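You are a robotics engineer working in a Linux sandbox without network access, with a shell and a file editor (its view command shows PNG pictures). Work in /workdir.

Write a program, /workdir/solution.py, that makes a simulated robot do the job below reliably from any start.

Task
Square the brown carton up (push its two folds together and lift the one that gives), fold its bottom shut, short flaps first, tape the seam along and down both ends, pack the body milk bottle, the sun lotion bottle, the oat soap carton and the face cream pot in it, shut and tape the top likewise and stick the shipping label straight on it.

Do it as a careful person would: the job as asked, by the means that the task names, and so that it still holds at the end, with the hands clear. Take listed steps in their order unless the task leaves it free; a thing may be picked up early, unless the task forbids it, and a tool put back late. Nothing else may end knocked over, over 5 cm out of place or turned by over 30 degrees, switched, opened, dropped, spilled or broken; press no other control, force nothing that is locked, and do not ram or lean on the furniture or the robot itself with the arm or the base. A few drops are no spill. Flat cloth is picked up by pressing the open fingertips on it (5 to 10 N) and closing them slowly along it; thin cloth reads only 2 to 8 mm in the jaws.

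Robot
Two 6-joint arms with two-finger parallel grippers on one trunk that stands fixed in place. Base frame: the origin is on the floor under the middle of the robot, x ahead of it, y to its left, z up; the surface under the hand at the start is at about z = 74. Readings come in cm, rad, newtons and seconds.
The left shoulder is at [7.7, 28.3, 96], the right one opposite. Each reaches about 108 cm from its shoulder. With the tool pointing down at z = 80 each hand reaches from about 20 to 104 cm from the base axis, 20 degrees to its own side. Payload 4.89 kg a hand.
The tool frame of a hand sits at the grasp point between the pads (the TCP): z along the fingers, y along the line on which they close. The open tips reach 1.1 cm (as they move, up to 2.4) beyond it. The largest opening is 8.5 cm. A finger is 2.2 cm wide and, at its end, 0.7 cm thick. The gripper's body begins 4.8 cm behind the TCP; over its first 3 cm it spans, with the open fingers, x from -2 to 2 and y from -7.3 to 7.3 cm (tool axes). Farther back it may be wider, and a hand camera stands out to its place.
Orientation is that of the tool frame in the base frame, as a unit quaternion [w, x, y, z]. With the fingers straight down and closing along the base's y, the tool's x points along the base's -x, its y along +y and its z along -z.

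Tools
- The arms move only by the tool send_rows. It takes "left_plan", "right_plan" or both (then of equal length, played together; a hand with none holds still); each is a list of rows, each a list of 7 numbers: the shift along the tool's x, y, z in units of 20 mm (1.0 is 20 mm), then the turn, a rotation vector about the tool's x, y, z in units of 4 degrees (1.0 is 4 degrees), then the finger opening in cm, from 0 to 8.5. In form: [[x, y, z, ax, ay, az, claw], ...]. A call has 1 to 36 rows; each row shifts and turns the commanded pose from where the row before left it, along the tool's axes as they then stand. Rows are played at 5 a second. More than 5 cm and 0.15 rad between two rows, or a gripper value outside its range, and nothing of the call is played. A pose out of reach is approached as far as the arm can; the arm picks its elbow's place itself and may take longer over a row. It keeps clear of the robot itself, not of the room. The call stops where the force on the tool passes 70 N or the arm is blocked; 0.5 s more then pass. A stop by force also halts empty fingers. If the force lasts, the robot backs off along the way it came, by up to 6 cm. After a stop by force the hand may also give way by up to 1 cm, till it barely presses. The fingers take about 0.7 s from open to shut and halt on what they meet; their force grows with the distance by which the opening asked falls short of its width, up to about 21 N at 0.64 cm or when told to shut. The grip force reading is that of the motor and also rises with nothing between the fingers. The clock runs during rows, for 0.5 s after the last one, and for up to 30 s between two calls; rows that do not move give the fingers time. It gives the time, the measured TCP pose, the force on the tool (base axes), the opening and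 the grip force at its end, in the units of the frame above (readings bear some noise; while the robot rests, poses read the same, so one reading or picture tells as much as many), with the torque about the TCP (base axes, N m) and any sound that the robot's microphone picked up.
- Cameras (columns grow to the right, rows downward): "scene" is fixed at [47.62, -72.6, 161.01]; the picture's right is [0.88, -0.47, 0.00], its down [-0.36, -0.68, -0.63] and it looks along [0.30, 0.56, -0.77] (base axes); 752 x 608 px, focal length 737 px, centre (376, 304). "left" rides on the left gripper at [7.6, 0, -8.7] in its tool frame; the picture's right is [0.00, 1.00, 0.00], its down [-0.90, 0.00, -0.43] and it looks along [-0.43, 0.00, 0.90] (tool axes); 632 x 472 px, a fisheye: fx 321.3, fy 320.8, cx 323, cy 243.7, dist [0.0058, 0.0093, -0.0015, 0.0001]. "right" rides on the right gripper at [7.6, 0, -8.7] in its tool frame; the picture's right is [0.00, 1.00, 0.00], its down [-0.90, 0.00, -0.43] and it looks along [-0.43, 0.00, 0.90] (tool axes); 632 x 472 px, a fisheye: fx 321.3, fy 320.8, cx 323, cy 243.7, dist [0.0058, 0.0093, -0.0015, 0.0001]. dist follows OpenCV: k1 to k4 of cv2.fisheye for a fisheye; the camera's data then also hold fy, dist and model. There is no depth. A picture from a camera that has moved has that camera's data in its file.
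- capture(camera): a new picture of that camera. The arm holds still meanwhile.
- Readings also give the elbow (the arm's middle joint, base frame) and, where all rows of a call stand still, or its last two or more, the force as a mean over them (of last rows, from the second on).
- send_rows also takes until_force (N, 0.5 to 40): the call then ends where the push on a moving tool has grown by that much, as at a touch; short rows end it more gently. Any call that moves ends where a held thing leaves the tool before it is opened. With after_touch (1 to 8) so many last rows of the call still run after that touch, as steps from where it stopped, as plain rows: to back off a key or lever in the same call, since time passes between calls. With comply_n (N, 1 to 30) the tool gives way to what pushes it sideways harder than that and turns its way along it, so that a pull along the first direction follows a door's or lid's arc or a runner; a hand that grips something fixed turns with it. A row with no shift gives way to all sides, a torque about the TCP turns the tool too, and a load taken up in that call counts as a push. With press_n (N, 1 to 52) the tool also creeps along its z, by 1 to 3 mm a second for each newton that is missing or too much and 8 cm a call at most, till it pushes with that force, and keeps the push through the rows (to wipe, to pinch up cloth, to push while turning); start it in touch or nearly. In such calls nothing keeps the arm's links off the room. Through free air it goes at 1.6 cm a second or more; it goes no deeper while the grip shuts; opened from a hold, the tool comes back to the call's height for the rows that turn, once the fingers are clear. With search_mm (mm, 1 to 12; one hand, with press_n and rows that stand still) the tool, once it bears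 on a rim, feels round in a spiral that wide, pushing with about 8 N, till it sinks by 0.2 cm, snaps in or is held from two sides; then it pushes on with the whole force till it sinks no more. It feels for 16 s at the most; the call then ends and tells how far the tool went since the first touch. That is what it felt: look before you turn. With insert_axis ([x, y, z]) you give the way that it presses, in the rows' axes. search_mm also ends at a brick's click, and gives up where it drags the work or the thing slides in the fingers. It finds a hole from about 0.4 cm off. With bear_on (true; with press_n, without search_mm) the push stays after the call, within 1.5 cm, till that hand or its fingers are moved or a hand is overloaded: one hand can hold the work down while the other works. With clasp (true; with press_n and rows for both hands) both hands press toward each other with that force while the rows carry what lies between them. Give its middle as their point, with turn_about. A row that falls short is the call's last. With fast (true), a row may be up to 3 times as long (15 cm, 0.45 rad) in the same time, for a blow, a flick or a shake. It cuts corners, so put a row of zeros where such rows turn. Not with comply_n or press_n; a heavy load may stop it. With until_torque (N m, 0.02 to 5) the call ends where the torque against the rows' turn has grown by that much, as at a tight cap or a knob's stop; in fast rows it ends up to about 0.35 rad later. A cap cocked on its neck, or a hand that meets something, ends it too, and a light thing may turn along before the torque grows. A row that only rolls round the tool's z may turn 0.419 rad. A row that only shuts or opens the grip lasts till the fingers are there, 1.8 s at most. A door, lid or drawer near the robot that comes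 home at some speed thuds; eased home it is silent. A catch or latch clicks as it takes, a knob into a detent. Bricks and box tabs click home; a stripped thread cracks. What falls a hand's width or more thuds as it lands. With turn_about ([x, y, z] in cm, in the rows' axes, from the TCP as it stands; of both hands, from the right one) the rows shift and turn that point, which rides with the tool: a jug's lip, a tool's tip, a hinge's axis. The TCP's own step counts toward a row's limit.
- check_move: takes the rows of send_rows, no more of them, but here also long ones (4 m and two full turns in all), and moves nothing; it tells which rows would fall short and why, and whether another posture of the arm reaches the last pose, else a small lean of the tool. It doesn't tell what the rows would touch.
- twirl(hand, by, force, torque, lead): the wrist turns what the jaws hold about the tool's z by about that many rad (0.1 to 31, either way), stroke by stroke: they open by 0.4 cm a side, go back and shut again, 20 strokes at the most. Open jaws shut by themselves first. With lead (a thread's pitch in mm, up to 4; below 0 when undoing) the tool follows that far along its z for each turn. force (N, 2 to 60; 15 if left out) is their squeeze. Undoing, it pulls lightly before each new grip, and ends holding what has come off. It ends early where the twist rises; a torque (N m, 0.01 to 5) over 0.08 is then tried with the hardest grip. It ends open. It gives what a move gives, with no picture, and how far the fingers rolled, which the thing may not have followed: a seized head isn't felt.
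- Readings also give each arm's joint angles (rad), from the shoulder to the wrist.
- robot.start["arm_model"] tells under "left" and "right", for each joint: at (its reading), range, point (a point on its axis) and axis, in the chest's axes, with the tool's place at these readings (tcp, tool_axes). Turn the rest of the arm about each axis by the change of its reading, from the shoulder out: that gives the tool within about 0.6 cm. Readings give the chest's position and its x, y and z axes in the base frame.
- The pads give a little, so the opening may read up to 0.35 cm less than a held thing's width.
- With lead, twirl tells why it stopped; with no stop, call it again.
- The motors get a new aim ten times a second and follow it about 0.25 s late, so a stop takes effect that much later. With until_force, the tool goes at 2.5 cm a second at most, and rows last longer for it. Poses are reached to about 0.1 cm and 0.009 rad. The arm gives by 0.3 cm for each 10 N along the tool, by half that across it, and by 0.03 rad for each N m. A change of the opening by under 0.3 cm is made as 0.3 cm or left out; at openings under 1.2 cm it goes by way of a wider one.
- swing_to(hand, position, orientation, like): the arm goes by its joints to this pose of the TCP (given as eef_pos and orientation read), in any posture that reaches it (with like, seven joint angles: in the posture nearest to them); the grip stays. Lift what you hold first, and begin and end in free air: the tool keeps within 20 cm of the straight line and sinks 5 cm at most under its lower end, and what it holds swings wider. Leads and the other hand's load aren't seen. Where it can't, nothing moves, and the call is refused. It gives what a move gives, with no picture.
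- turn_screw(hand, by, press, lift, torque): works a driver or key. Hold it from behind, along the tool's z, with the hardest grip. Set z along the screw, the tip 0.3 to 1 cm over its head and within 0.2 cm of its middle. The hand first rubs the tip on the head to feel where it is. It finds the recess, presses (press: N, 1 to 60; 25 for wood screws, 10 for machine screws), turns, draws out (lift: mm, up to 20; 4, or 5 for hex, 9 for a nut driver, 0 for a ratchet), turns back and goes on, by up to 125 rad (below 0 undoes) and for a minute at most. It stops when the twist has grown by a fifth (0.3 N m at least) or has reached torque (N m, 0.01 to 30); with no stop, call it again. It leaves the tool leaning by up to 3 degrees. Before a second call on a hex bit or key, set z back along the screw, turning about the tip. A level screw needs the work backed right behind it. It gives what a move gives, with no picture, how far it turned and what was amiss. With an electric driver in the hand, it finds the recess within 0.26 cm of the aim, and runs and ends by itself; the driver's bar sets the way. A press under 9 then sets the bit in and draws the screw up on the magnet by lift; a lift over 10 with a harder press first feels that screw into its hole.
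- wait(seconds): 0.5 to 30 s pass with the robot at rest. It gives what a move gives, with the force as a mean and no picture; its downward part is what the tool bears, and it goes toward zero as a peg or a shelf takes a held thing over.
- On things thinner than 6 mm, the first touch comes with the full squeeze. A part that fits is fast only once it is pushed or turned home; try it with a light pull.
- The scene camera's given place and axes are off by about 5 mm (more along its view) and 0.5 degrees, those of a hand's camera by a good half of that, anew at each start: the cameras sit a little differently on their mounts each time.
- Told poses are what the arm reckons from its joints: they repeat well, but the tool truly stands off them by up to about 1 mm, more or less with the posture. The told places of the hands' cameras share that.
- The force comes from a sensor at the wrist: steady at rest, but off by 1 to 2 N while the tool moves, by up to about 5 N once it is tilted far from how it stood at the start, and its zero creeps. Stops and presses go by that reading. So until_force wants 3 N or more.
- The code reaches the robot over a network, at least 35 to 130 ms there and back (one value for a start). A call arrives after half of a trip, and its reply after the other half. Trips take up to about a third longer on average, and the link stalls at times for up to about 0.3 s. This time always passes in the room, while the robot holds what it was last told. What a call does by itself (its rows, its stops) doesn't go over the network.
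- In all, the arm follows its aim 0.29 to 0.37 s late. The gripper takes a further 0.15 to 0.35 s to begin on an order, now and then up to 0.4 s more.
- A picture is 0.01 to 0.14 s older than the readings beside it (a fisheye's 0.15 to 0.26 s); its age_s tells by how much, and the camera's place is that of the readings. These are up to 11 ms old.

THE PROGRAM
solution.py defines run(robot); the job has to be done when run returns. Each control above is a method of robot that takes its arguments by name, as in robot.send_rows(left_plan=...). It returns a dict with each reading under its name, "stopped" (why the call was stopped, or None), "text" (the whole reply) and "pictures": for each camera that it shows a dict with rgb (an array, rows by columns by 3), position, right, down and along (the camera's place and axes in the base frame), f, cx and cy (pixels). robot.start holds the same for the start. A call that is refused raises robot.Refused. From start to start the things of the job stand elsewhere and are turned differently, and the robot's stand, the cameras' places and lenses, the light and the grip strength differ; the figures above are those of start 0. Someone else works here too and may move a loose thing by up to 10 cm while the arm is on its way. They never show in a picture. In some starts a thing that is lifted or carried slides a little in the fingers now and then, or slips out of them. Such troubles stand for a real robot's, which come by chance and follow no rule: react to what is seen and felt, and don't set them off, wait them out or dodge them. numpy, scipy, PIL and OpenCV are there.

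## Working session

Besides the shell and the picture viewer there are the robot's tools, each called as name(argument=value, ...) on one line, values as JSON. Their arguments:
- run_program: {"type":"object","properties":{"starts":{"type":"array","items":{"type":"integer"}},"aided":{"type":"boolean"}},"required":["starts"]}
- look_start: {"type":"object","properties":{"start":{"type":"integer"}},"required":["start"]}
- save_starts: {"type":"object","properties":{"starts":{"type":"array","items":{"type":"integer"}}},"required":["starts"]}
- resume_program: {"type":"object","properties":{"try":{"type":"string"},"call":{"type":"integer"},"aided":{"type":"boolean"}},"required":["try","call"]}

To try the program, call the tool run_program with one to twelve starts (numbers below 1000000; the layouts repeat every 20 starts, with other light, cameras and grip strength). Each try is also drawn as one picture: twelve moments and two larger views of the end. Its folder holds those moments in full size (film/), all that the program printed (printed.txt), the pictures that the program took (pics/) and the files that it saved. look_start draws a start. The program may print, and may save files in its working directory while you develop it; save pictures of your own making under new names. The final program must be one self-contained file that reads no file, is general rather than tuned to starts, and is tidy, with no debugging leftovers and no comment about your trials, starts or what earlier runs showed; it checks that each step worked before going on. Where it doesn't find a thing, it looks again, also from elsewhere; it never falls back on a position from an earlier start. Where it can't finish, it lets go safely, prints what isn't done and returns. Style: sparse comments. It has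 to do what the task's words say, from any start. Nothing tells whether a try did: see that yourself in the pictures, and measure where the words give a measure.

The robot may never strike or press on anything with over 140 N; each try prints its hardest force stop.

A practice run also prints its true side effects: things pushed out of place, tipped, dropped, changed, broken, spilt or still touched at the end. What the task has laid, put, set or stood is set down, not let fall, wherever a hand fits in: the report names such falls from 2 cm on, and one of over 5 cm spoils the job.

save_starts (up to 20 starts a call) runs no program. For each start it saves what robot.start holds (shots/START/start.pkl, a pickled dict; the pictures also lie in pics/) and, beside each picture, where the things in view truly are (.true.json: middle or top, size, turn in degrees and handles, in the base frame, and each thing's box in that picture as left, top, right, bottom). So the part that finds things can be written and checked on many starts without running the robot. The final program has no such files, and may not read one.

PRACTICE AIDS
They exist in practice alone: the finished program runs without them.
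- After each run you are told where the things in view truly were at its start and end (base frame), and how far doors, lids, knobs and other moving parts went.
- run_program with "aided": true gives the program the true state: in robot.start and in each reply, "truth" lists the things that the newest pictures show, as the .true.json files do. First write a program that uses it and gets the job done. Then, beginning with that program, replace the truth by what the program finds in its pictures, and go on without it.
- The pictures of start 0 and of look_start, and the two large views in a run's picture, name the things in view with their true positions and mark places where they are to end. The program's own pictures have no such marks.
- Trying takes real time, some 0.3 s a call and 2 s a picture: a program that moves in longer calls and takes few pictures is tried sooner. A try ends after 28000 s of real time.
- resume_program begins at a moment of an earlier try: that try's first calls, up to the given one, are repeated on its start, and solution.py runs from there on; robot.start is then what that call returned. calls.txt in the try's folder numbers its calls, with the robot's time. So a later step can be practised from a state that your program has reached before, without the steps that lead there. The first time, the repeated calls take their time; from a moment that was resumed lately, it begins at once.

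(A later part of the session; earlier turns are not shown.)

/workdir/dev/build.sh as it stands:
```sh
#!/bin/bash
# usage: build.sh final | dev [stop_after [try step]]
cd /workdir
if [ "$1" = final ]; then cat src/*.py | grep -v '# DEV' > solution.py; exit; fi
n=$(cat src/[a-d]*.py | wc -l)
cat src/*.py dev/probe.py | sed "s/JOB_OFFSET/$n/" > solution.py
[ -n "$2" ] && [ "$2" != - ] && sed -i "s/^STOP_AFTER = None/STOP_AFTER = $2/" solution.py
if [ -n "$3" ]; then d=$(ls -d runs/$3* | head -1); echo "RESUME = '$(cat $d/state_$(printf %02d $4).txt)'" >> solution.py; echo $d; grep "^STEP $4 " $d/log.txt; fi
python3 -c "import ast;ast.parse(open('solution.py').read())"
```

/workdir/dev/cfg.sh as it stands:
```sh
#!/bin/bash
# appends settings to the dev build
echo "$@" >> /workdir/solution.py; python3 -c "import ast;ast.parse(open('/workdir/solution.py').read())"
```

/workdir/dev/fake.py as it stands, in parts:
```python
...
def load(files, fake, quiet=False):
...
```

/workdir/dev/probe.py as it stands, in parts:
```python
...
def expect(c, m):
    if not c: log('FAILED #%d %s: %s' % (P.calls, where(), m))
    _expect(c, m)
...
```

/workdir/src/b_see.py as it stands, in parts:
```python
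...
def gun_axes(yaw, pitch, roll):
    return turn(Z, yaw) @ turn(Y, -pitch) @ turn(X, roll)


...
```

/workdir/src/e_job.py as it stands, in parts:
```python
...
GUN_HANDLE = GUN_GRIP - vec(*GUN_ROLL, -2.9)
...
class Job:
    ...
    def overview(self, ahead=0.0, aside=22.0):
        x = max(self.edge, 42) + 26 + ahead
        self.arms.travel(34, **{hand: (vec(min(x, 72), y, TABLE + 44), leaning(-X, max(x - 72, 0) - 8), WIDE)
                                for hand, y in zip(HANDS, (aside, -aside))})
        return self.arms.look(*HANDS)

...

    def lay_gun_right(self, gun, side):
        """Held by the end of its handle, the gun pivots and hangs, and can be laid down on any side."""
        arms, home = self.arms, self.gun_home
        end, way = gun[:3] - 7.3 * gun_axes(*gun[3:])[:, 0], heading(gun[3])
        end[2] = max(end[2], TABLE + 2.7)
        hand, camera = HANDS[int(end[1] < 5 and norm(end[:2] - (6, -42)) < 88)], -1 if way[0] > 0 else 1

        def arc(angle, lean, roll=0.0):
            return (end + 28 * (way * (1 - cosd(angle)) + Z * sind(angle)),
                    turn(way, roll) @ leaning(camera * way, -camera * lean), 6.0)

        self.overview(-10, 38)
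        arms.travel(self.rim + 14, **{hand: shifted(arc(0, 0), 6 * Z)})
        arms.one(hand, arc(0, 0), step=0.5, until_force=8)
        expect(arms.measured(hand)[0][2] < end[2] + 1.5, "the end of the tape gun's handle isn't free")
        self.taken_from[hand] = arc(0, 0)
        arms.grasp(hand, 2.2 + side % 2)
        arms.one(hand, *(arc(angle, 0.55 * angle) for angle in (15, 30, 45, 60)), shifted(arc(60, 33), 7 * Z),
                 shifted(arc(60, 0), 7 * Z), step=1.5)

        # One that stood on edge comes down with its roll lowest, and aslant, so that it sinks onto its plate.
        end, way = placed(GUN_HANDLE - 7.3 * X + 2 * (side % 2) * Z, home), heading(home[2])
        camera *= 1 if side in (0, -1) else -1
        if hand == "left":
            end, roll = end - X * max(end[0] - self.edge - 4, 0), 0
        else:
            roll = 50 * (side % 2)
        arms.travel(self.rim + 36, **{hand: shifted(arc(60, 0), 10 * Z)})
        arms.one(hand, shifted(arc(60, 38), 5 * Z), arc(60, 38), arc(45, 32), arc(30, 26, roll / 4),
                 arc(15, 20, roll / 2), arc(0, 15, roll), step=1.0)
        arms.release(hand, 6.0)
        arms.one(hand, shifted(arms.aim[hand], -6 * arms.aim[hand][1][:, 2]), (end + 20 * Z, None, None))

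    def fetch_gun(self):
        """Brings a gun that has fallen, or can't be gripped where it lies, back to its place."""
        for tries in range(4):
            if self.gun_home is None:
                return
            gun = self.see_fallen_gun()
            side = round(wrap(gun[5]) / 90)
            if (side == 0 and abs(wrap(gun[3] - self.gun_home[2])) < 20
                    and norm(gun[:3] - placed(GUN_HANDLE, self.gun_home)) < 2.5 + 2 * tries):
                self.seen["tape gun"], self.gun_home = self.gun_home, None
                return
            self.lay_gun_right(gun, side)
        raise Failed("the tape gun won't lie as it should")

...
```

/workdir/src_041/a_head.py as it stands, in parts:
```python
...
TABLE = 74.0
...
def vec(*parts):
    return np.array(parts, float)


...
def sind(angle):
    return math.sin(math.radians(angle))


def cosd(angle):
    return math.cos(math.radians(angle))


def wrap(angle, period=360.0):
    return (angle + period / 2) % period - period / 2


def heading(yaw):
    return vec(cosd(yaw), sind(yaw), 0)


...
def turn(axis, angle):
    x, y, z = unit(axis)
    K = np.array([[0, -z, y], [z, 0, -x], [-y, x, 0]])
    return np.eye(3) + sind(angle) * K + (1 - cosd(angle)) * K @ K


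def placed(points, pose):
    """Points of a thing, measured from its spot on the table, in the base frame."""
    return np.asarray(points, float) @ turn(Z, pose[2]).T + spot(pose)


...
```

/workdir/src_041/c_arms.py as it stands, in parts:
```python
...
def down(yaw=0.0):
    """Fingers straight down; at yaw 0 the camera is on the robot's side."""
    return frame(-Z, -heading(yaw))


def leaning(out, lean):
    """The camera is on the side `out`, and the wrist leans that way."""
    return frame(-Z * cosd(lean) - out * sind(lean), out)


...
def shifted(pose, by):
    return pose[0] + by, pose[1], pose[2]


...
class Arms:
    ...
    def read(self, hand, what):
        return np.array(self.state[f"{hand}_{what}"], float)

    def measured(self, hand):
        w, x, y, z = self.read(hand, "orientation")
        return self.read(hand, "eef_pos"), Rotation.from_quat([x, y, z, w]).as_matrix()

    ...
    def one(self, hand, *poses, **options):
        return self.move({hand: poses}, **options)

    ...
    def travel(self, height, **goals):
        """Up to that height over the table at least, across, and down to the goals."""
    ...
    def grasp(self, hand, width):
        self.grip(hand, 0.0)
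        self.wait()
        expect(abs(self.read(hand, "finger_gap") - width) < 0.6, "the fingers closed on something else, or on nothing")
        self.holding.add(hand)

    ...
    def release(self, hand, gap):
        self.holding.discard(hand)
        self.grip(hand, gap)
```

```bash
cd /workdir; cat dev/probe.py; cat dev/dry3.py; cat dev/dry2.py | head -120
```

```text
# ================= probe (development only)
import sys, pickle, base64, time, traceback
np.set_printoptions(precision=2, suppress=True, linewidth=250)
RESUME = None
STOP_AFTER = None
EXPERIMENT = None
DROPS = {}
SEED = 0
_LOG = open('log.txt', 'w')
def log(*a): print(*a, file=_LOG, flush=True)
def f1(v): return '(' + ' '.join('%.1f' % x for x in v) + ')'
def f2(v): return '(' + ' '.join('%.2f' % x for x in v) + ')'
_AB = {'C left wall': 'W', 'C front bottom flap': 'Fb', 'C back bottom flap': 'Bb', 'C left bottom flap': 'Lb', 'C right bottom flap': 'Rb',
       'C front top flap': 'Ft', 'C back top flap': 'Bt', 'C left top flap': 'Lt', 'C right top flap': 'Rt'}
class Probe:
    def __init__(s, robot, calls=0):
        s.busy_ = False; s.r, s.calls, s.start, s.Refused, s.T, s.clock, s.last = robot, calls, robot.start, robot.Refused, {}, 0, {}
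        s.take(robot.start)
    def take(s, r):
        if r.get('truth'): s.T = {t['name'].replace('brown carton', 'C'): t for t in r['truth']}
        s.clock = r.get('clock', s.clock); s.last = r
    def __getattr__(s, k):
        def call(**kw):
            if k == 'send_rows' and DROPS and not s.busy_:
                r = dropping(s, kw)
                if r is not None: return r
            try: r = getattr(s.r, k)(**kw)
            except s.Refused as e:
                log('REFUSED', k, e); raise
            s.calls += 1; s.take(r)
            if r.get('stopped') and 'as much as was asked' not in r['stopped'] or r.get('heard'): log('STOP #%d %.0fs %s of %d rows: %s heard %s' % (s.calls, s.clock, where(), len(kw.get('left_plan') or kw.get('right_plan') or []), r.get('stopped'), r.get('heard')))
            return r
        return call
P = None; JOB = None; RNG = None; BUDGET = {}; COUNT = collections.Counter()
def dropping(s, kw):
    """Practice only: opens the fingers a little at some row of a free carry."""
    for hand in list(BUDGET):
        if hand not in JOB.arms.holding: del BUDGET[hand]
    for hand in JOB.arms.holding:
        if hand not in BUDGET:
            COUNT[hand] += 1; lifts, lo, hi = DROPS.get(hand, ((), 0, 0))
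            BUDGET[hand] = int(RNG.integers(lo, hi)) if COUNT[hand] in lifts else 10 ** 6
        rows = kw.get(hand + '_plan')
        if not rows or 'until_force' in kw or where().startswith(('roll', 'bear')): continue
        if BUDGET[hand] > len(rows): BUDGET[hand] -= len(rows); continue
        n, BUDGET[hand] = BUDGET[hand], 10 ** 6
        s.busy_ = True
        r = s.send_rows(**{k: v[:n] for k, v in kw.items()}); g = float(r[hand + '_finger_gap'])
        r = s.send_rows(**{hand + '_plan': [[0] * 6 + [min(8.5, g + 0.6)]] * 6})
        r = dict(s.send_rows(**{hand + '_plan': [[0] * 6 + [0]] * 4})); s.busy_ = False
        log('DROP #%d %s row %d of %d at %s gap %.1f' % (s.calls, where(), n, len(rows), f1(r[hand + '_eef_pos']), r[hand + '_finger_gap']))
        r['stopped'] = 'stopped in row %d: the held thing left the tool' % n
        return r
def where():
    fr = sys._getframe(2); out = []
    while fr:
        if fr.f_code.co_qualname.startswith('Job.') and fr.f_code.co_name not in ('attempt', '<genexpr>'): out.append('%s:%d' % (fr.f_code.co_name, fr.f_lineno - JOB0))
        fr = fr.f_back
    return out[0] if out else ''
JOB0 = JOB_OFFSET
def carton_truth():
    T = P.T
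    if 'C' not in T: return ''
    s = 'C%s%.0f/%.0f' % (f1(T['C']['centre']), T['C']['yaw'], T['C']['tilt'])
    if 'C back wall' in T: s += ' mid' + f2((np.array(T['C']['centre']) + T['C back wall']['centre']) / 2)
    return s + ' ' + ' '.join('%s%.0f' % (a, T[n]['now']) for n, a in _AB.items() if n in T and abs(T[n]['now']) > 1.5)
def status(A, hands):
    s = A.state
    txt = ' '.join('%s%s F%s g%.1f' % (h[0], f1(A.read(h, 'eef_pos')), f1(A.force(h)), s[h + '_finger_gap']) for h in hands)
    extra = [(str(v)[:90] if k == 'stopped' else k[:40] + ':' + str(v)[:110]) for k, v in s.items() if not k.startswith(('left_', 'right_', 'chest', 'left joints', 'right joints', 'stopped in', 'stops so')) and k not in ('text', 'clock', 'truth', 'pictures', 'taken') and v]
    return '%s %s %s' % (txt, carton_truth(), extra or '')
_move = Arms.move
def move(self, paths, *a, **k):
    try: return _move(self, paths, *a, **k)
    finally: log('  #%d %.0fs %s %s' % (P.calls, P.clock, where(), status(self, list(paths))))
Arms.move = move
_wait = Arms.wait
def wait(self, *a):
    _wait(self, *a); log('  #%d %.0fs %s wait %s' % (P.calls, P.clock, where(), status(self, [h for h in HANDS if norm(self.force(h)) > 3])))
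Arms.wait = wait
def true_pose(name, T):
    key = {'flat carton': 'C', 'tray': 'yellow kit tray', 'tape gun': 'red tape gun', 'label': 'shipping label'}.get(name, name)
    if key not in T: return None
    t = T[key]; c = np.array(t['centre']); yaw = t['yaw']
    if name == 'flat carton': c = c + 7.5 * heading(yaw)
    elif name == 'tape gun': c = c + 3.4 * heading(yaw) + .7 * heading(yaw + 90)
    else: yaw += 90
    if 'bottle' in name: c = c - 1.0 * heading(yaw)
    return vec(c[0], c[1], wrap(yaw))
_locate = locate; SEES = []
def locate(views, name, *a, **k):
    t0 = time.process_time(); p = _locate(views, name, *a, **k); t = true_pose(name, P.T); e = ''
    if p is not None and t is not None:
        e = p - t; e[2] = wrap(e[2], 360 if THINGS[name].marks is not None or 'gun' in name else 180) * ('pot' not in name); e[:2] = turn(Z, -t[2])[:2, :2] @ e[:2]; e = 'err' + f2(e)
    SEES.append((name, a, k, [(v.lens['position'], v.eye - v.lens['position'], v.white) for v in views], t, P.T)); pickle.dump(SEES, open('sees.pkl', 'wb'))
    log('SEE #%d %s %s: %s share %.2f true %s %s (%.1fs)' % (P.calls, where(), name, None if p is None else f1(p), SHARE, None if t is None else f1(t), e, time.process_time() - t0))
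    return p
_fit = fit
def fit(patches, solids, *a, **k):
    t0 = time.process_time(); v, share = _fit(patches, solids, *a, **k)
    if sys._getframe(1).f_code.co_name != 'locate' and not QUIET:
        log('FIT #%d %s %s share %.2f | %s (%.1fs)' % (P.calls, where(), f2(v), share, carton_truth(), time.process_time() - t0))
        ims = []
        for p in patches:
            im = cv2.cvtColor(np.clip(128 + 120 * p.score, 0, 255).astype(np.uint8), cv2.COLOR_GRAY2BGR)
            cv2.drawContours(im, cv2.findContours(p.silhouette(solids(v)), cv2.RETR_LIST, cv2.CHAIN_APPROX_NONE)[0], -1, (0, 0, 255)); ims.append(im)
        cv2.imwrite('fit_%03d.png' % P.calls, np.hstack(ims))
    return v, share
_see_roller = Job.see_roller
def see_roller(self, held):
    try: return _see_roller(self, held)
    finally:
        g = P.T.get('red tape gun')
        if g:
            p, R = self.arms.measured('right'); G = R @ gun_in_hand(0).T
            v = G.T @ (np.array(g['centre']) - g['handles'][0]); sag = math.degrees(math.atan2(-v[2], v[0]))
            log('GUN true sag %.1f grip %s' % (sag, f2((G @ turn(Y, sag)).T @ (p - g['handles'][0]) + vec(-23.35, 3.45, 0))))
Job.see_roller = see_roller
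_share_of = share_of
def share_of(*a):
    v = _share_of(*a); log('SHARE %s %.2f' % (where(), v)); return v
_expect = expect
def expect(c, m):
    if not c: log('FAILED #%d %s: %s' % (P.calls, where(), m))
    _expect(c, m)
_attempt = Job.attempt
class Halt(Exception): pass
def attempt(self, step):
    self.at = getattr(self, 'at', -1) + 1
    if RESUME and self.at < self.begin: return
    if STOP_AFTER is not None and self.at > STOP_AFTER: raise Halt
    A = self.arms
    state = ({k: v for k, v in vars(self).items() if k not in ('arms', 'begin', 'last_look')}, {k: v for k, v in vars(A).items() if k not in ('robot', 'state')}, P.calls)
    open('state_%02d.txt' % self.at, 'w').write(base64.b64encode(pickle.dumps(state)).decode())
    log('STEP %d %s: call %d, %.0f s' % (self.at, self.steps()[self.at][0], P.calls, P.clock))
    _attempt(self, step)
Job.attempt = attempt
_init = Job.__init__
def init(self, robot):
    if RESUME:
        j, a, P.calls = pickle.loads(base64.b64decode(RESUME))
        if 'left_eef_pos' not in robot.start: robot.start = robot.wait(seconds=0.5)
    _init(self, robot)
    global JOB, RNG
    JOB, RNG = self, np.random.default_rng([SEED, int(self.arms.state['pictures']['left']['rgb'].sum())] if 'left' in self.arms.state.get('pictures', {}) else SEED)
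    if RESUME:
        vars(self).update(j); vars(self.arms).update(a); self.begin, self.at = j['at'], -1
Job.__init__ = init
_fallen = locate_fallen_gun
def locate_fallen_gun(*a):
    global QUIET
    t0 = time.process_time(); QUIET = True; v = _fallen(*a); QUIET = False; g = P.T.get('red tape gun'); t = ''
    if g:
        h = np.array(g['handles'][0]); t = 'true handle %s yaw %.0f tilt %.0f z %.1f' % (f1(h), g['yaw'], g['tilt'], g['centre'][2])
        if v is not None: t += ' err' + f1(turn(Z, -v[3]) @ (v[:3] - 3.05 * gun_axes(*v[3:])[:, 0] - h))
    log('FALLEN #%d %s %s %s (%.1fs)' % (P.calls, where(), None if v is None else f1(v), t, time.process_time() - t0))
    return v
QUIET = False
_steps = Job.steps
def steps(self):
    if EXPERIMENT == 'gun':
        def drop():
            if self.gun_home is not None: return
            self.gun_home = self.seen["tape gun"]; _, d, _ = self.see_flaps()
            self.find("tape gun", "right", down(self.seen["tape gun"][2]), (-6, 0, 0)); self.take_gun()
            self.arms.one("right", self.gun_at(-15.5, 9, 0, vec(8, 20.3))); self.arms.one("right", self.gun_at(-14.5, -6, 0, vec(8, 20.3))); self.arms.one("right", self.gun_at(-15.5, 9, 0, vec(8, 20.3)));  self.put_back('right')
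        def fetch():
            self.fetch_gun(); log('RECOVERED')
        def again(): COUNT.clear()
        return _steps(self)[:6] + [('drop', drop), ('fetch', fetch), ('again', again)] * 4
    return _steps(self)
Job.steps = steps
_run = run
def run(robot):
    global P
    P = Probe(robot)
    try: _run(P)
    except Halt: pass
    except Exception:
        log(traceback.format_exc()); print(traceback.format_exc()[-600:])
    log('END call %d, %.0f s' % (P.calls, P.clock))
src=open('/workdir/dev/dry2.py').read(); exec(src[:src.index("def dry(")])
GUN=GUN[:1]*0+[-20.65,3.45,0,0.1,11]
def dry(a):
    s,k=a; rng=np.random.default_rng(100*s+k)
    global W; W={k:(v.copy() if hasattr(v,'copy') else v) for k,v in L[s].items()}
    st=pickle.load(open('/workdir/shots/%d/start.pkl'%s,'rb'))
    f=F(W['edge'],{h:np.array(st[h+'_joint angles'])[IDX] for h in HANDS}); job=f.job=Job(f); f.stepname='x'
    job.edge=W['edge']; job.pose=vec(max(59,job.edge+12),0,160); job.gun_home=W['tape gun'].copy(); W['tape gun']=vec(200,0,0); job.rim=(HIGH_RIM,LOW_RIM)[k%2]
    gun=vec(job.edge+rng.uniform(8,32),rng.uniform(-28,12),77,rng.uniform(-180,180),0,0); side=int(rng.integers(-1,3))
    job.overview(); f.report(LIM); job.lay_gun_right(gun,side); r=f.report(LIM)
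    return '%d %s side %d rim %.0f: %s'%(s,gun[[0,1,3]],side,job.rim,r)
if __name__=='__main__':
    from multiprocessing import Pool
    with Pool(2) as p:
        for r in p.imap(dry,[(s,k) for s in range(0,20) for k in range(2)]): print(r[:200],flush=True)
import sys, glob; sys.path.insert(0,'/workdir/dev')
from fake import Fake, ARM, IDX, box_dist, dist
import pickle
for f in sorted(glob.glob('/workdir/src/*.py')): exec(compile(open(f).read(),f,'exec'))
np.set_printoptions(precision=1, suppress=True, linewidth=200)
L=pickle.load(open('/workdir/dev/layouts.pkl','rb'))
LIM=dict(err=-0.2, lim=10, sing=12, self=2, stand=3, other=2, table=0.8, board=3, tray=0.0, gun=0.5, feeder=0.5, carton=0.3, flap=0.3)
def expect(c,m): pass
def table_edge(v): return W['edge']
def locate(views,name,*a,**k): return None if W.get(name) is None else W[name].copy()
class Patch:
    def __init__(s,*a,**k): s.score=np.zeros((4,4))
def share_of(*a): return 1
def fit(patches,solids,starts,steps,doubt=None):
    who=sys._getframe(1)
    if who.f_code.co_name=='see_carton': return np.append(who.f_locals['self'].pose,who.f_locals['form']),1.0
    starts=[np.array(s,float) for s in starts]; v=np.mean(starts,0); return v,1.0
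Arms.calibrate=lambda self:[None,None]; Arms.view=lambda self,h,r:None; Arms.check_hold=lambda self,h:None
def force(self,hand):
    who=sys._getframe(1).f_code.co_name; fr=sys._getframe(1)
    if who=='bear': l=fr.f_locals; return -7*(l['d']*l['way'][0]+Z*l['way'][1])
    if who=='<genexpr>' and fr.f_back.f_code.co_name=='tip': return vec(9,0,0)
    return np.zeros(3)
Arms.force=force
_slide=Job.slide
def slide(self,route): _slide(self,route); W['flat carton']=route[-1]
Job.slide=slide
GUN=np.array([(a,b,c,r,11) for a,b,c,r in [(0,0,-1.4,1.4),(0,0,1.4,1.4),(-3,0.5,0,2.4),(-28,3.45,0,1.6),(-25,3.45,0,1.6)]+[(-10.55+3*cosd(t),5.9+3*sind(t),0,2.7) for t in range(0,360,45)]])
class F(Fake):
    def check(s):
        job=s.job; s.extra={}; s.boxes={}
        B=lambda pose,c,half:(placed(c,pose),turn(Z,pose[2]),vec(*half))
        Rb=turn(Y,25); s.boxes['board']=(vec(W['edge']+45,0,74)+Rb@vec(0,0,22),Rb,vec(.3,32,22))
        s.boxes['tray']=B(W['tray'],(0,0,.9),(14.5,9.5,.9)); s.boxes['tray.top']=B(W['tray'],(0,0,2),(12,7,2))
        s.boxes['feeder']=B(W['label'],(2.5,0,3.4),(5.5,5.5,3.4))
        if 'right' in job.arms.holding:
            E=GUN.copy(); E[:,:3]=(E[:,:3]-vec(-20.65,3.45,0))@gun_in_hand(5.5); s.extra['right']=E
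        else:
            s.boxes['gun']=B(W['tape gun'],(0,0,2.9),(4.8,4.8,2.9)); s.boxes['gun.h']=B(W['tape gun'],(-12.5,-2.45,2.9),(6.3,1.1,1.6))
        st=s.stepname
        if any(k in st for k in ('fold the','tape the','spread','label','turn it')) : s.boxes['carton']=B(job.pose,(0,0,job.rim/2),(11.35,7.85,job.rim/2))
        if 'pack' in st:
            for sg in (1,-1):
                s.boxes['carton.l%d'%sg]=B(job.pose,(0,sg*7.68,5.15),(11.35,.18,5.15)); s.boxes['carton.s%d'%sg]=B(job.pose,(sg*11.18,0,8.6),(.18,7.5,8.6))
                Rf=turn(Z,job.pose[2])@turn(X,-sg*62); s.boxes['flap.%d'%sg]=(placed((0,sg*7.68,10.3),job.pose)+Rf@vec(0,0,3.8),Rf,vec(11,.18,3.8))
        Fake.check(s)
    def note(s,k,v):
        if 'gun' in v[1:] and k.startswith(('table','carton')) and v[0]>-1.9: return
        fr=sys._getframe(2)
        while fr and not(fr.f_code.co_filename.endswith('e_job.py')): fr=fr.f_back
        Fake.note(s,k,(*v,'@%d'%fr.f_lineno) if fr else v)
def dry(s,rng=None):
    global W; W={k:(v.copy() if hasattr(v,'copy') else v) for k,v in L[s].items()}
    for n in GOODS:
        if W[n] is None: W[n]=W['tray'].copy()
    st=pickle.load(open('/workdir/shots/%d/start.pkl'%s,'rb'))
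    f=F(W['edge'],{h:np.array(st[h+'_joint angles'])[IDX] for h in HANDS}); job=f.job=Job(f); out=[]
    for name,step in job.steps():
        f.stepname=name; step(); r=f.report(LIM)
        if r: out.append('  %s: %s'%(name,r))
    return '%d edge %.0f place %s t=%.0f\n'%(s,W['edge'],job.place,f.t)+'\n'.join(out)
if __name__=='__main__':
    from multiprocessing import Pool
    with Pool(2) as p:
        for r in p.imap(dry,[int(a) for a in sys.argv[1:]] or range(20)): print(r,flush=True)
```

```bash
cd /workdir; cat dev/fake.py | head -120; python3 - <<'E'
import pickle, numpy as np
np.set_printoptions(precision=1, suppress=True, linewidth=200)
L=pickle.load(open('dev/layouts.pkl','rb'))
for s in range(20): print(s, round(L[s]['edge']), 'gun',L[s]['tape gun'], 'label',L[s]['label'],'tray',L[s]['tray'])
E
```

```text
import sys; sys.path.insert(0, '/workdir/dev')
from kin import *
class Fake:
    class Refused(Exception): pass
    def __init__(s, edge=36, q=None):
        s.q = q or {h: ARM[h].q0.copy() for h in ARM}
        s.g = {h: 8.5 for h in ARM}; s.cmd = {h: ARM[h].fk(s.q[h])[:2] for h in ARM}
        s.t = 0; s.edge = edge; s.extra = {}; s.boxes = {}
        s.reset(); s.start = s.reply()
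    def reset(s): s.worst = {}
    def note(s, k, v):
        if k not in s.worst or v[0] < s.worst[k][0]: s.worst[k] = v
    def report(s, lim=None):
        lim = lim or dict(err=-0.2, lim=12, sing=14, self=3, stand=4, other=3, table=1)
        out = ' '.join('%s[%s]' % (k, ' '.join('%.1f' % x if isinstance(x, float) else str(x) for x in v)) for k, v in sorted(s.worst.items()) if v[0] < lim.get(k.split('.')[0], 1.0))
        s.reset(); return out
    def reply(s):
        r = {'stopped': None, 'clock': s.t, 'pictures': {}, 'text': ''}
        for h in ARM:
            p, R = ARM[h].fk(s.q[h])[:2]; x, y, z, w = Rot.from_matrix(R).as_quat()
            r.update({h + '_eef_pos': list(p), h + '_orientation': [w, x, y, z], h + '_contact_force': [0, 0, 0], h + '_ft_torque': [0, 0, 0], h + '_finger_gap': s.g[h], h + '_grip_force': 0,
                      h + '_joint angles': list(np.insert(s.q[h], 2, 0))})
        return r
    def check(s):
        S = {}
        for h in ARM:
            S[h] = ARM[h].spheres(s.q[h], s.g[h])
            if h in s.extra:
                p, R = ARM[h].fk(s.q[h])[:2]; E = s.extra[h].copy(); E[:, :3] = p + E[:, :3] @ R.T; S[h] = np.vstack([S[h], E])
            k = '.' + h[0]; M = S[h][S[h][:, 4] >= 3]
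            s.note('lim' + k, margin(h, s.q[h])); s.note('sing' + k, (math.degrees(min(abs(s.q[h][4]), math.pi - abs(s.q[h][4]))),))
            s.note('self' + k, self_dist(S[h]))
            s.note('stand' + k, box_dist(M, np.array([2, 0, 75.75]), np.eye(3), np.array([14, 55, 4])))
            s.note('table' + k, box_dist(M[M[:, 4] != 10], np.array([s.edge + 40, 0, 72]), np.eye(3), np.array([40, 80, 2])))
            for n, b in s.boxes.items(): s.note(n + k, box_dist(M[M[:, 4] != 10], *b))
        s.note('other', dist(S['left'], S['right']))
    def send_rows(s, left_plan=None, right_plan=None, **kw):
        P = {h: p for h, p in (('left', left_plan), ('right', right_plan)) if p}
        n = len(next(iter(P.values()))); assert n <= 36
        for i in range(n):
            for h in P:
                r = np.array(P[h][i], float); p, R = s.cmd[h]
                assert np.linalg.norm(r[:3]) * 2 <= 5 and np.linalg.norm(r[3:6]) * 4 <= math.degrees(0.15 if np.abs(r[3:5]).max() > 1e-6 else .419), r
                s.cmd[h] = (p + R @ r[:3] * 2, R @ Rot.from_rotvec(np.radians(r[3:6] * 4)).as_matrix()); s.g[h] = r[6]
                s.q[h], e = ARM[h].ik(s.q[h], *s.cmd[h]); s.note('err.' + h[0], (-e,))
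            if i % 2 == 0 or i == n - 1: s.check()
        s.t += 0.2 * n + 0.8
        return s.reply()
    def wait(s, seconds): s.t += seconds + 0.6; return s.reply()
    def capture(s, camera): return {'pictures': {}, 'stopped': None}
def load(files, fake, quiet=False):
    ns = {}
    import os; os.chdir('/tmp')
    for f in files: exec(compile(open('/workdir/' + f).read(), f, 'exec'), ns)
    def show(A, tag='', *a, **k):
        r = A.robot.report()
        if r or not quiet: print('  %s: %s' % (tag, r))
    ns['show'] = show; ns['log'] = lambda *a: None
    return ns
0 52 gun [ 82.5 -26.7  -9. ] label [ 73.2 -47.4  28. ] tray [  72.7   40.5 -176.3]
1 42 gun [ 69.2 -29.3  10. ] label [ 60.9 -48.5  12. ] tray [  72.7   39.1 -131.2]
2 37 gun [ 59.5 -23.6  13. ] label [ 55.  -43.9  -2. ] tray [ 61.5  45.9 -63.4]
3 46 gun [ 68.7 -11.5  23. ] label [ 60.2 -33.   -5. ] tray [76.9 53.5 -7. ]
4 41 gun [ 72.4 -25.2   2.4] label [ 60.1 -43.4   4. ] tray [ 66.7  44.  -77.5]
5 42 gun [ 72.4 -20.6   3. ] label [ 63.2 -39.1 -25. ] tray [  66.1   44.7 -150.3]
6 47 gun [ 70.6 -31.   14. ] label [ 62.3 -50.9   7. ] tray [ 71.2  31.7 -91.9]
7 42 gun [ 66.1 -34.3  -3. ] label [ 67.5 -53.2  20. ] tray [71.2 28.1 -6.3]
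8 36 gun [ 60.2 -28.8   0. ] label [ 56.3 -44.    0. ] tray [  69.9   36.4 -124.7]
9 42 gun [ 67.3 -29.3  -1. ] label [ 57.6 -44.8 -11. ] tray [ 59.8  38.9 -70.7]
10 56 gun [ 80.9 -29.7   0. ] label [ 77.4 -46.7 -29. ] tray [80.8 35.5 -8. ]
11 46 gun [ 78.3 -22.8  21. ] label [ 64.6 -43.8 -21. ] tray [  76.7   40.  -152.7]
12 52 gun [ 83.  -27.9  -2. ] label [ 69.8 -46.6 -20. ] tray [ 81.3  39.2 -62.4]
13 47 gun [ 68.2 -30.3  -6. ] label [ 66.9 -48.3  -2. ] tray [ 65.1  39.8 -61.7]
14 42 gun [ 68.6 -27.1  -9. ] label [ 63.9 -44.1 -37. ] tray [71.4 33.5 -9.4]
15 46 gun [ 78.  -11.1  -7. ] label [ 61.3 -32.3 -18. ] tray [ 70.4  49.  -88.9]
16 42 gun [ 70.6 -25.  -22. ] label [ 56.8 -47.2 -30. ] tray [ 54.4  37.6 -90.9]
17 46 gun [ 75.4 -15.1  -5. ] label [ 65.8 -34.5 -12. ] tray [  80.2   47.8 -178.6]
18 36 gun [ 60.2 -28.8   0. ] label [ 56.3 -44.    0. ] tray [  57.4   34.1 -159.8]
19 36 gun [ 60.2 -28.8   0. ] label [ 56.3 -44.    0. ] tray [  66.9   36.7 -174.9]
```

```bash
cd /workdir; python3 - <<'E'
import re
p='src/e_job.py'; s=open(p).read()
a=s.index('    def lay_gun_right(self'); b=s.index('    def fetch_gun(self')
s=s[:a]+'''    def lay_gun_right(self, gun, side):
        """Held by the end of its handle, the gun pivots till it hangs, and can then be laid down on any side."""
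        arms, home = self.arms, self.gun_home
        end, way = gun[:3] - 7.3 * gun_axes(*gun[3:])[:, 0], heading(gun[3])
        end[2] = max(end[2], TABLE + 2.7)
        on_edge, flip = side % 2, 1 if side in (0, -1) else -1
        rest, ahead = placed(GUN_HANDLE - 7.3 * X + 2 * on_edge * Z, home), heading(home[2])
        camera = max((1, -1), key=lambda s: min(-s * way @ heading(35), -s * flip * ahead @ heading(35)))

        def picking(point, lean=0.0):
            return point, leaning(camera * way, -camera * lean), 6.0

        def laying(angle, lean, roll=0.0):
            """A gun on edge comes down aslant, with its roll lowest, so that it sinks onto its plate."""
            return (rest + 28 * (ahead * (1 - cosd(angle)) + Z * sind(angle)),
                    turn(ahead, roll * on_edge) @ leaning(camera * flip * ahead, -camera * flip * lean), 6.0)

        self.overview(-10, 38)
        arms.travel(self.rim + 14, right=picking(end + 6 * Z))
        arms.one("right", picking(end), step=0.5, until_force=8)
        expect(arms.measured("right")[0][2] < end[2] + 1.5, "the end of the tape gun's handle isn't free")
        self.taken_from["right"] = picking(end)
        arms.grasp("right", 2.2 + on_edge)
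        over = vec(min(rest[0] + 4, 62), min(rest[1], -28), TABLE + 38)
        arms.one("right", picking(end + 14 * Z), picking(vec(min(end[0], 75), end[1], over[2] - 4)),
                 picking(over), picking(over, 33), picking(over), step=1.5)
        arms.travel(38, right=(over, *laying(60, 0)[1:]))
        arms.one("right", shifted(laying(60, 38), 5 * Z), laying(60, 38), laying(45, 32), laying(30, 26, 12),
                 laying(15, 20, 25), laying(0, 15, 50), step=1.0)
        arms.release("right", 6.0)
        arms.one("right", shifted(arms.aim["right"], -6 * arms.aim["right"][1][:, 2]), (rest + 20 * Z, None, None))

'''+s[b:]
open(p,'w').write(s)
E
sed -i 's/rng.uniform(-28,12),77/rng.uniform(-38,2),77/; s/r\[:200\]/r[:230]/' dev/dry3.py; OMP_NUM_THREADS=1 python3 dev/dry3.py; grep -n "def lay_gun_right" src/e_job.py
```

```text
0 [  74.8  -27.2 -165.2] side -1 rim 18: lim.r[-6.4 6 @447]
0 [  71.8    0.  -128.1] side 2 rim 10: 
1 [ 69.8 -14.1 -76. ] side 0 rim 18: 
1 [ 72.4 -23.6 102.5] side 0 rim 10: 
2 [  60.3  -11.4 -169.2] side 1 rim 18: 
2 [ 68.5 -16.5  -4.2] side 2 rim 10: lim.r[-2.4 6 @441]
3 [ 70.6 -15.6 -43.3] side 2 rim 18: 
3 [ 64.1 -30.  -54.9] side 0 rim 10: feeder.r[0.1 link @436]
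4 [ 54.  -13.5 171.8] side -1 rim 18: lim.r[1.3 6 @441]
4 [  65.9  -22.6 -159. ] side 1 rim 10: 
5 [63.1 -3.8 52.3] side -1 rim 18: 
5 [ 73.4 -12.4 -29.2] side -1 rim 10: 
6 [ 59.9 -37.8 113.7] side 2 rim 18: feeder.r[-1.6 link @436]
6 [ 74.6 -37.9  61. ] side 0 rim 10: feeder.r[-0.4 link @439]
7 [ 55.7 -27.8 154. ] side 0 rim 18: lim.r[6.1 6 @441]
7 [ 71.6   0.2 105.1] side -1 rim 10: 
8 [ 52.4 -37.5 -10.6] side -1 rim 18: lim.r[9.6 3 @444]
8 [ 46.2 -26.  -90.3] side 0 rim 10: 
9 [ 49.6 -36.2 146.7] side 2 rim 18: feeder.r[-1.7 link @439]
9 [ 66.9  -0.5 -53.3] side 0 rim 10: 
10 [ 76.8 -13.8 -10.5] side -1 rim 18: 
10 [  79.   -37.4 -112.4] side 2 rim 10: 
11 [ 59.1 -29.1  82.4] side 0 rim 18: feeder.r[-0.5 link @436]
11 [ 75.8 -35.2 113.4] side 2 rim 10: feeder.r[-0.5 link @436]
12 [ 73.3 -34.4  66.1] side 1 rim 18: feeder.r[-1.7 link @436] lim.r[-23.0 6 @447]
12 [ 70.2 -30.1 -89.7] side 1 rim 10: 
13 [ 76.8 -34.3 147.4] side 0 rim 18: 
13 [  55.5   -3.9 -112.1] side -1 rim 10: lim.r[-35.5 6 @447]
14 [  58.1    1.9 -177.6] side 2 rim 18: 
14 [  67.6  -25.7 -102.3] side 1 rim 10: 
15 [ 55.9 -34.6 -16.7] side -1 rim 18: 
15 [ 58.4   1.3 -45.3] side -1 rim 10: 
16 [ 57.5   2.  -79.7] side 1 rim 18: 
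16 [54.9 -8.7 89.5] side 2 rim 10: 
17 [56.6 -8.7 13.3] side -1 rim 18: 
17 [ 64.1 -25.8  63.6] side 0 rim 10: feeder.r[-2.4 link @436]
18 [ 57.  -18.3   7.4] side 2 rim 18: lim.r[-10.0 6 @447]
18 [  59.7  -35.5 -128.7] side 0 rim 10: lim.r[-10.0 6 @447]
19 [ 49.6 -11.9  46.6] side 1 rim 18: lim.r[-55.4 6 @447]
19 [ 61.6 -17.9 157. ] side -1 rim 10: lim.r[7.3 6 @441]
417:    def lay_gun_right(self, gun, side):
```

```bash
cd /workdir; python3 - <<'E'
p='src/e_job.py'; s=open(p).read()
a=s.index('    def lay_gun_right(self'); b=s.index('    def fetch_gun(self')
s=s[:a]+'''    def lay_gun_right(self, gun, side):
        """Held by the end of its handle, the gun pivots till it hangs, and can then be laid down on any side."""
        arms, home = self.arms, self.gun_home
        on_edge, flipped = side % 2, side not in (0, -1)
        end = gun[:3] - 7.3 * gun_axes(*gun[3:])[:, 0]
        grip = (vec(*end[:2], max(end[2], TABLE + 2.7)),
                down(45 + np.clip(wrap(gun[3] + 180 * flipped - 45), -150, 150)), 6.0)
        rest, ahead = placed(GUN_HANDLE - 7.3 * X + 2 * on_edge * Z, home), heading(home[2])

        def laying(angle, lean, roll=0.0):
            """A gun on edge comes down aslant, with its roll lowest, so that it sinks onto its plate."""
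            return (rest + 28 * (ahead * (1 - cosd(angle)) + Z * sind(angle)),
                    turn(ahead, roll * on_edge) @ leaning(-ahead, lean), 6.0)

        self.overview(-10, 38)
        arms.travel(self.rim + 14, right=shifted(grip, 6 * Z))
        arms.one("right", grip, step=0.5, until_force=8)
        expect(arms.measured("right")[0][2] < end[2] + 1.5, "the end of the tape gun's handle isn't free")
        self.taken_from["right"] = grip
        arms.grasp("right", 2.2 + on_edge)
        over = vec(min(rest[0] + 8, 62), -32, TABLE + 39)
        arms.one("right", shifted(grip, 14 * Z), (vec(min(end[0], 75), end[1], over[2] - 2), None, None),
                 (over, None, None), step=1.5)
        arms.travel(39, right=(over, down(home[2]), 0.0))
        arms.one("right", (over, leaning(-ahead, -33 * flipped), None), (over, leaning(-ahead, 20), None),
                 shifted(laying(60, 38), 5 * Z), laying(60, 38), laying(45, 32), laying(30, 26, 12),
                 laying(15, 20, 25), laying(0, 15, 50), step=1.0)
        arms.release("right", 6.0)
        arms.one("right", shifted(arms.aim["right"], -6 * arms.aim["right"][1][:, 2]), (rest + 20 * Z, None, None))

'''+s[b:]
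open(p,'w').write(s)
E
OMP_NUM_THREADS=1 python3 dev/dry3.py | grep -v ': $'; grep -n "def lay_gun_right" src/e_job.py
```

```text
0 [  74.8  -27.2 -165.2] side -1 rim 18: lim.r[-23.3 6 @438]
0 [  71.8    0.  -128.1] side 2 rim 10: err.r[-0.8 @438] lim.r[0.7 3 @438]
2 [ 68.5 -16.5  -4.2] side 2 rim 10: lim.r[-5.1 6 @438]
3 [ 64.1 -30.  -54.9] side 0 rim 10: feeder.r[0.1 link @433]
4 [ 54.  -13.5 171.8] side -1 rim 18: lim.r[-0.3 6 @438]
6 [ 59.9 -37.8 113.7] side 2 rim 18: feeder.r[-1.6 link @433]
6 [ 74.6 -37.9  61. ] side 0 rim 10: feeder.r[-0.4 link @436]
8 [ 52.4 -37.5 -10.6] side -1 rim 18: lim.r[9.6 3 @441]
9 [ 49.6 -36.2 146.7] side 2 rim 18: feeder.r[-1.7 link @436]
11 [ 59.1 -29.1  82.4] side 0 rim 18: feeder.r[-0.5 link @433]
11 [ 75.8 -35.2 113.4] side 2 rim 10: feeder.r[-0.5 link @433]
12 [ 73.3 -34.4  66.1] side 1 rim 18: feeder.r[-1.5 link @436]
17 [ 64.1 -25.8  63.6] side 0 rim 10: feeder.r[-2.4 link @433]
18 [ 57.  -18.3   7.4] side 2 rim 18: lim.r[-16.8 6 @438]
19 [ 49.6 -11.9  46.6] side 1 rim 18: lim.r[9.5 3 @441]
19 [ 61.6 -17.9 157. ] side -1 rim 10: lim.r[9.6 3 @441]
417:    def lay_gun_right(self, gun, side):
```

```bash
cd /workdir; sed -i 's/down(45 + np.clip(wrap(gun\[3\] + 180 \* flipped - 45), -150, 150))/down(20 + np.clip(wrap(gun[3] + 180 * flipped - 20), -153, 158))/' src/e_job.py; OMP_NUM_THREADS=1 python3 dev/dry3.py | grep -v ': $' | grep -v feeder; dev/build.sh dev && dev/cfg.sh "EXPERIMENT='gun'; DROPS={'right': ((1,), 5, 50)}"; cat dev/lg.sh
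```

```text
0 [  74.8  -27.2 -165.2] side -1 rim 18: lim.r[-6.5 6 @438]
0 [  71.8    0.  -128.1] side 2 rim 10: err.r[-0.8 @438] lim.r[0.7 3 @438]
2 [ 68.5 -16.5  -4.2] side 2 rim 10: lim.r[-5.1 6 @438]
4 [ 54.  -13.5 171.8] side -1 rim 18: lim.r[-0.3 6 @438]
8 [ 52.4 -37.5 -10.6] side -1 rim 18: lim.r[9.6 3 @441]
18 [ 57.  -18.3   7.4] side 2 rim 18: lim.r[-7.4 6 @438]
19 [ 49.6 -11.9  46.6] side 1 rim 18: lim.r[9.5 3 @441]
19 [ 61.6 -17.9 157. ] side -1 rim 10: lim.r[9.6 3 @441]
d=$(ls -d runs/${R:-}* | tail -1); echo $d
if [ -z "$1" ]; then grep -v '^  #' $d/log.txt | cut -c1-${W:-200}; else sed -n "/^STEP $1 /,/^STEP $(( ${2:-$1} + 1 )) /p" $d/log.txt | cut -c1-${W:-200} | head -${N:-70}; fi
```

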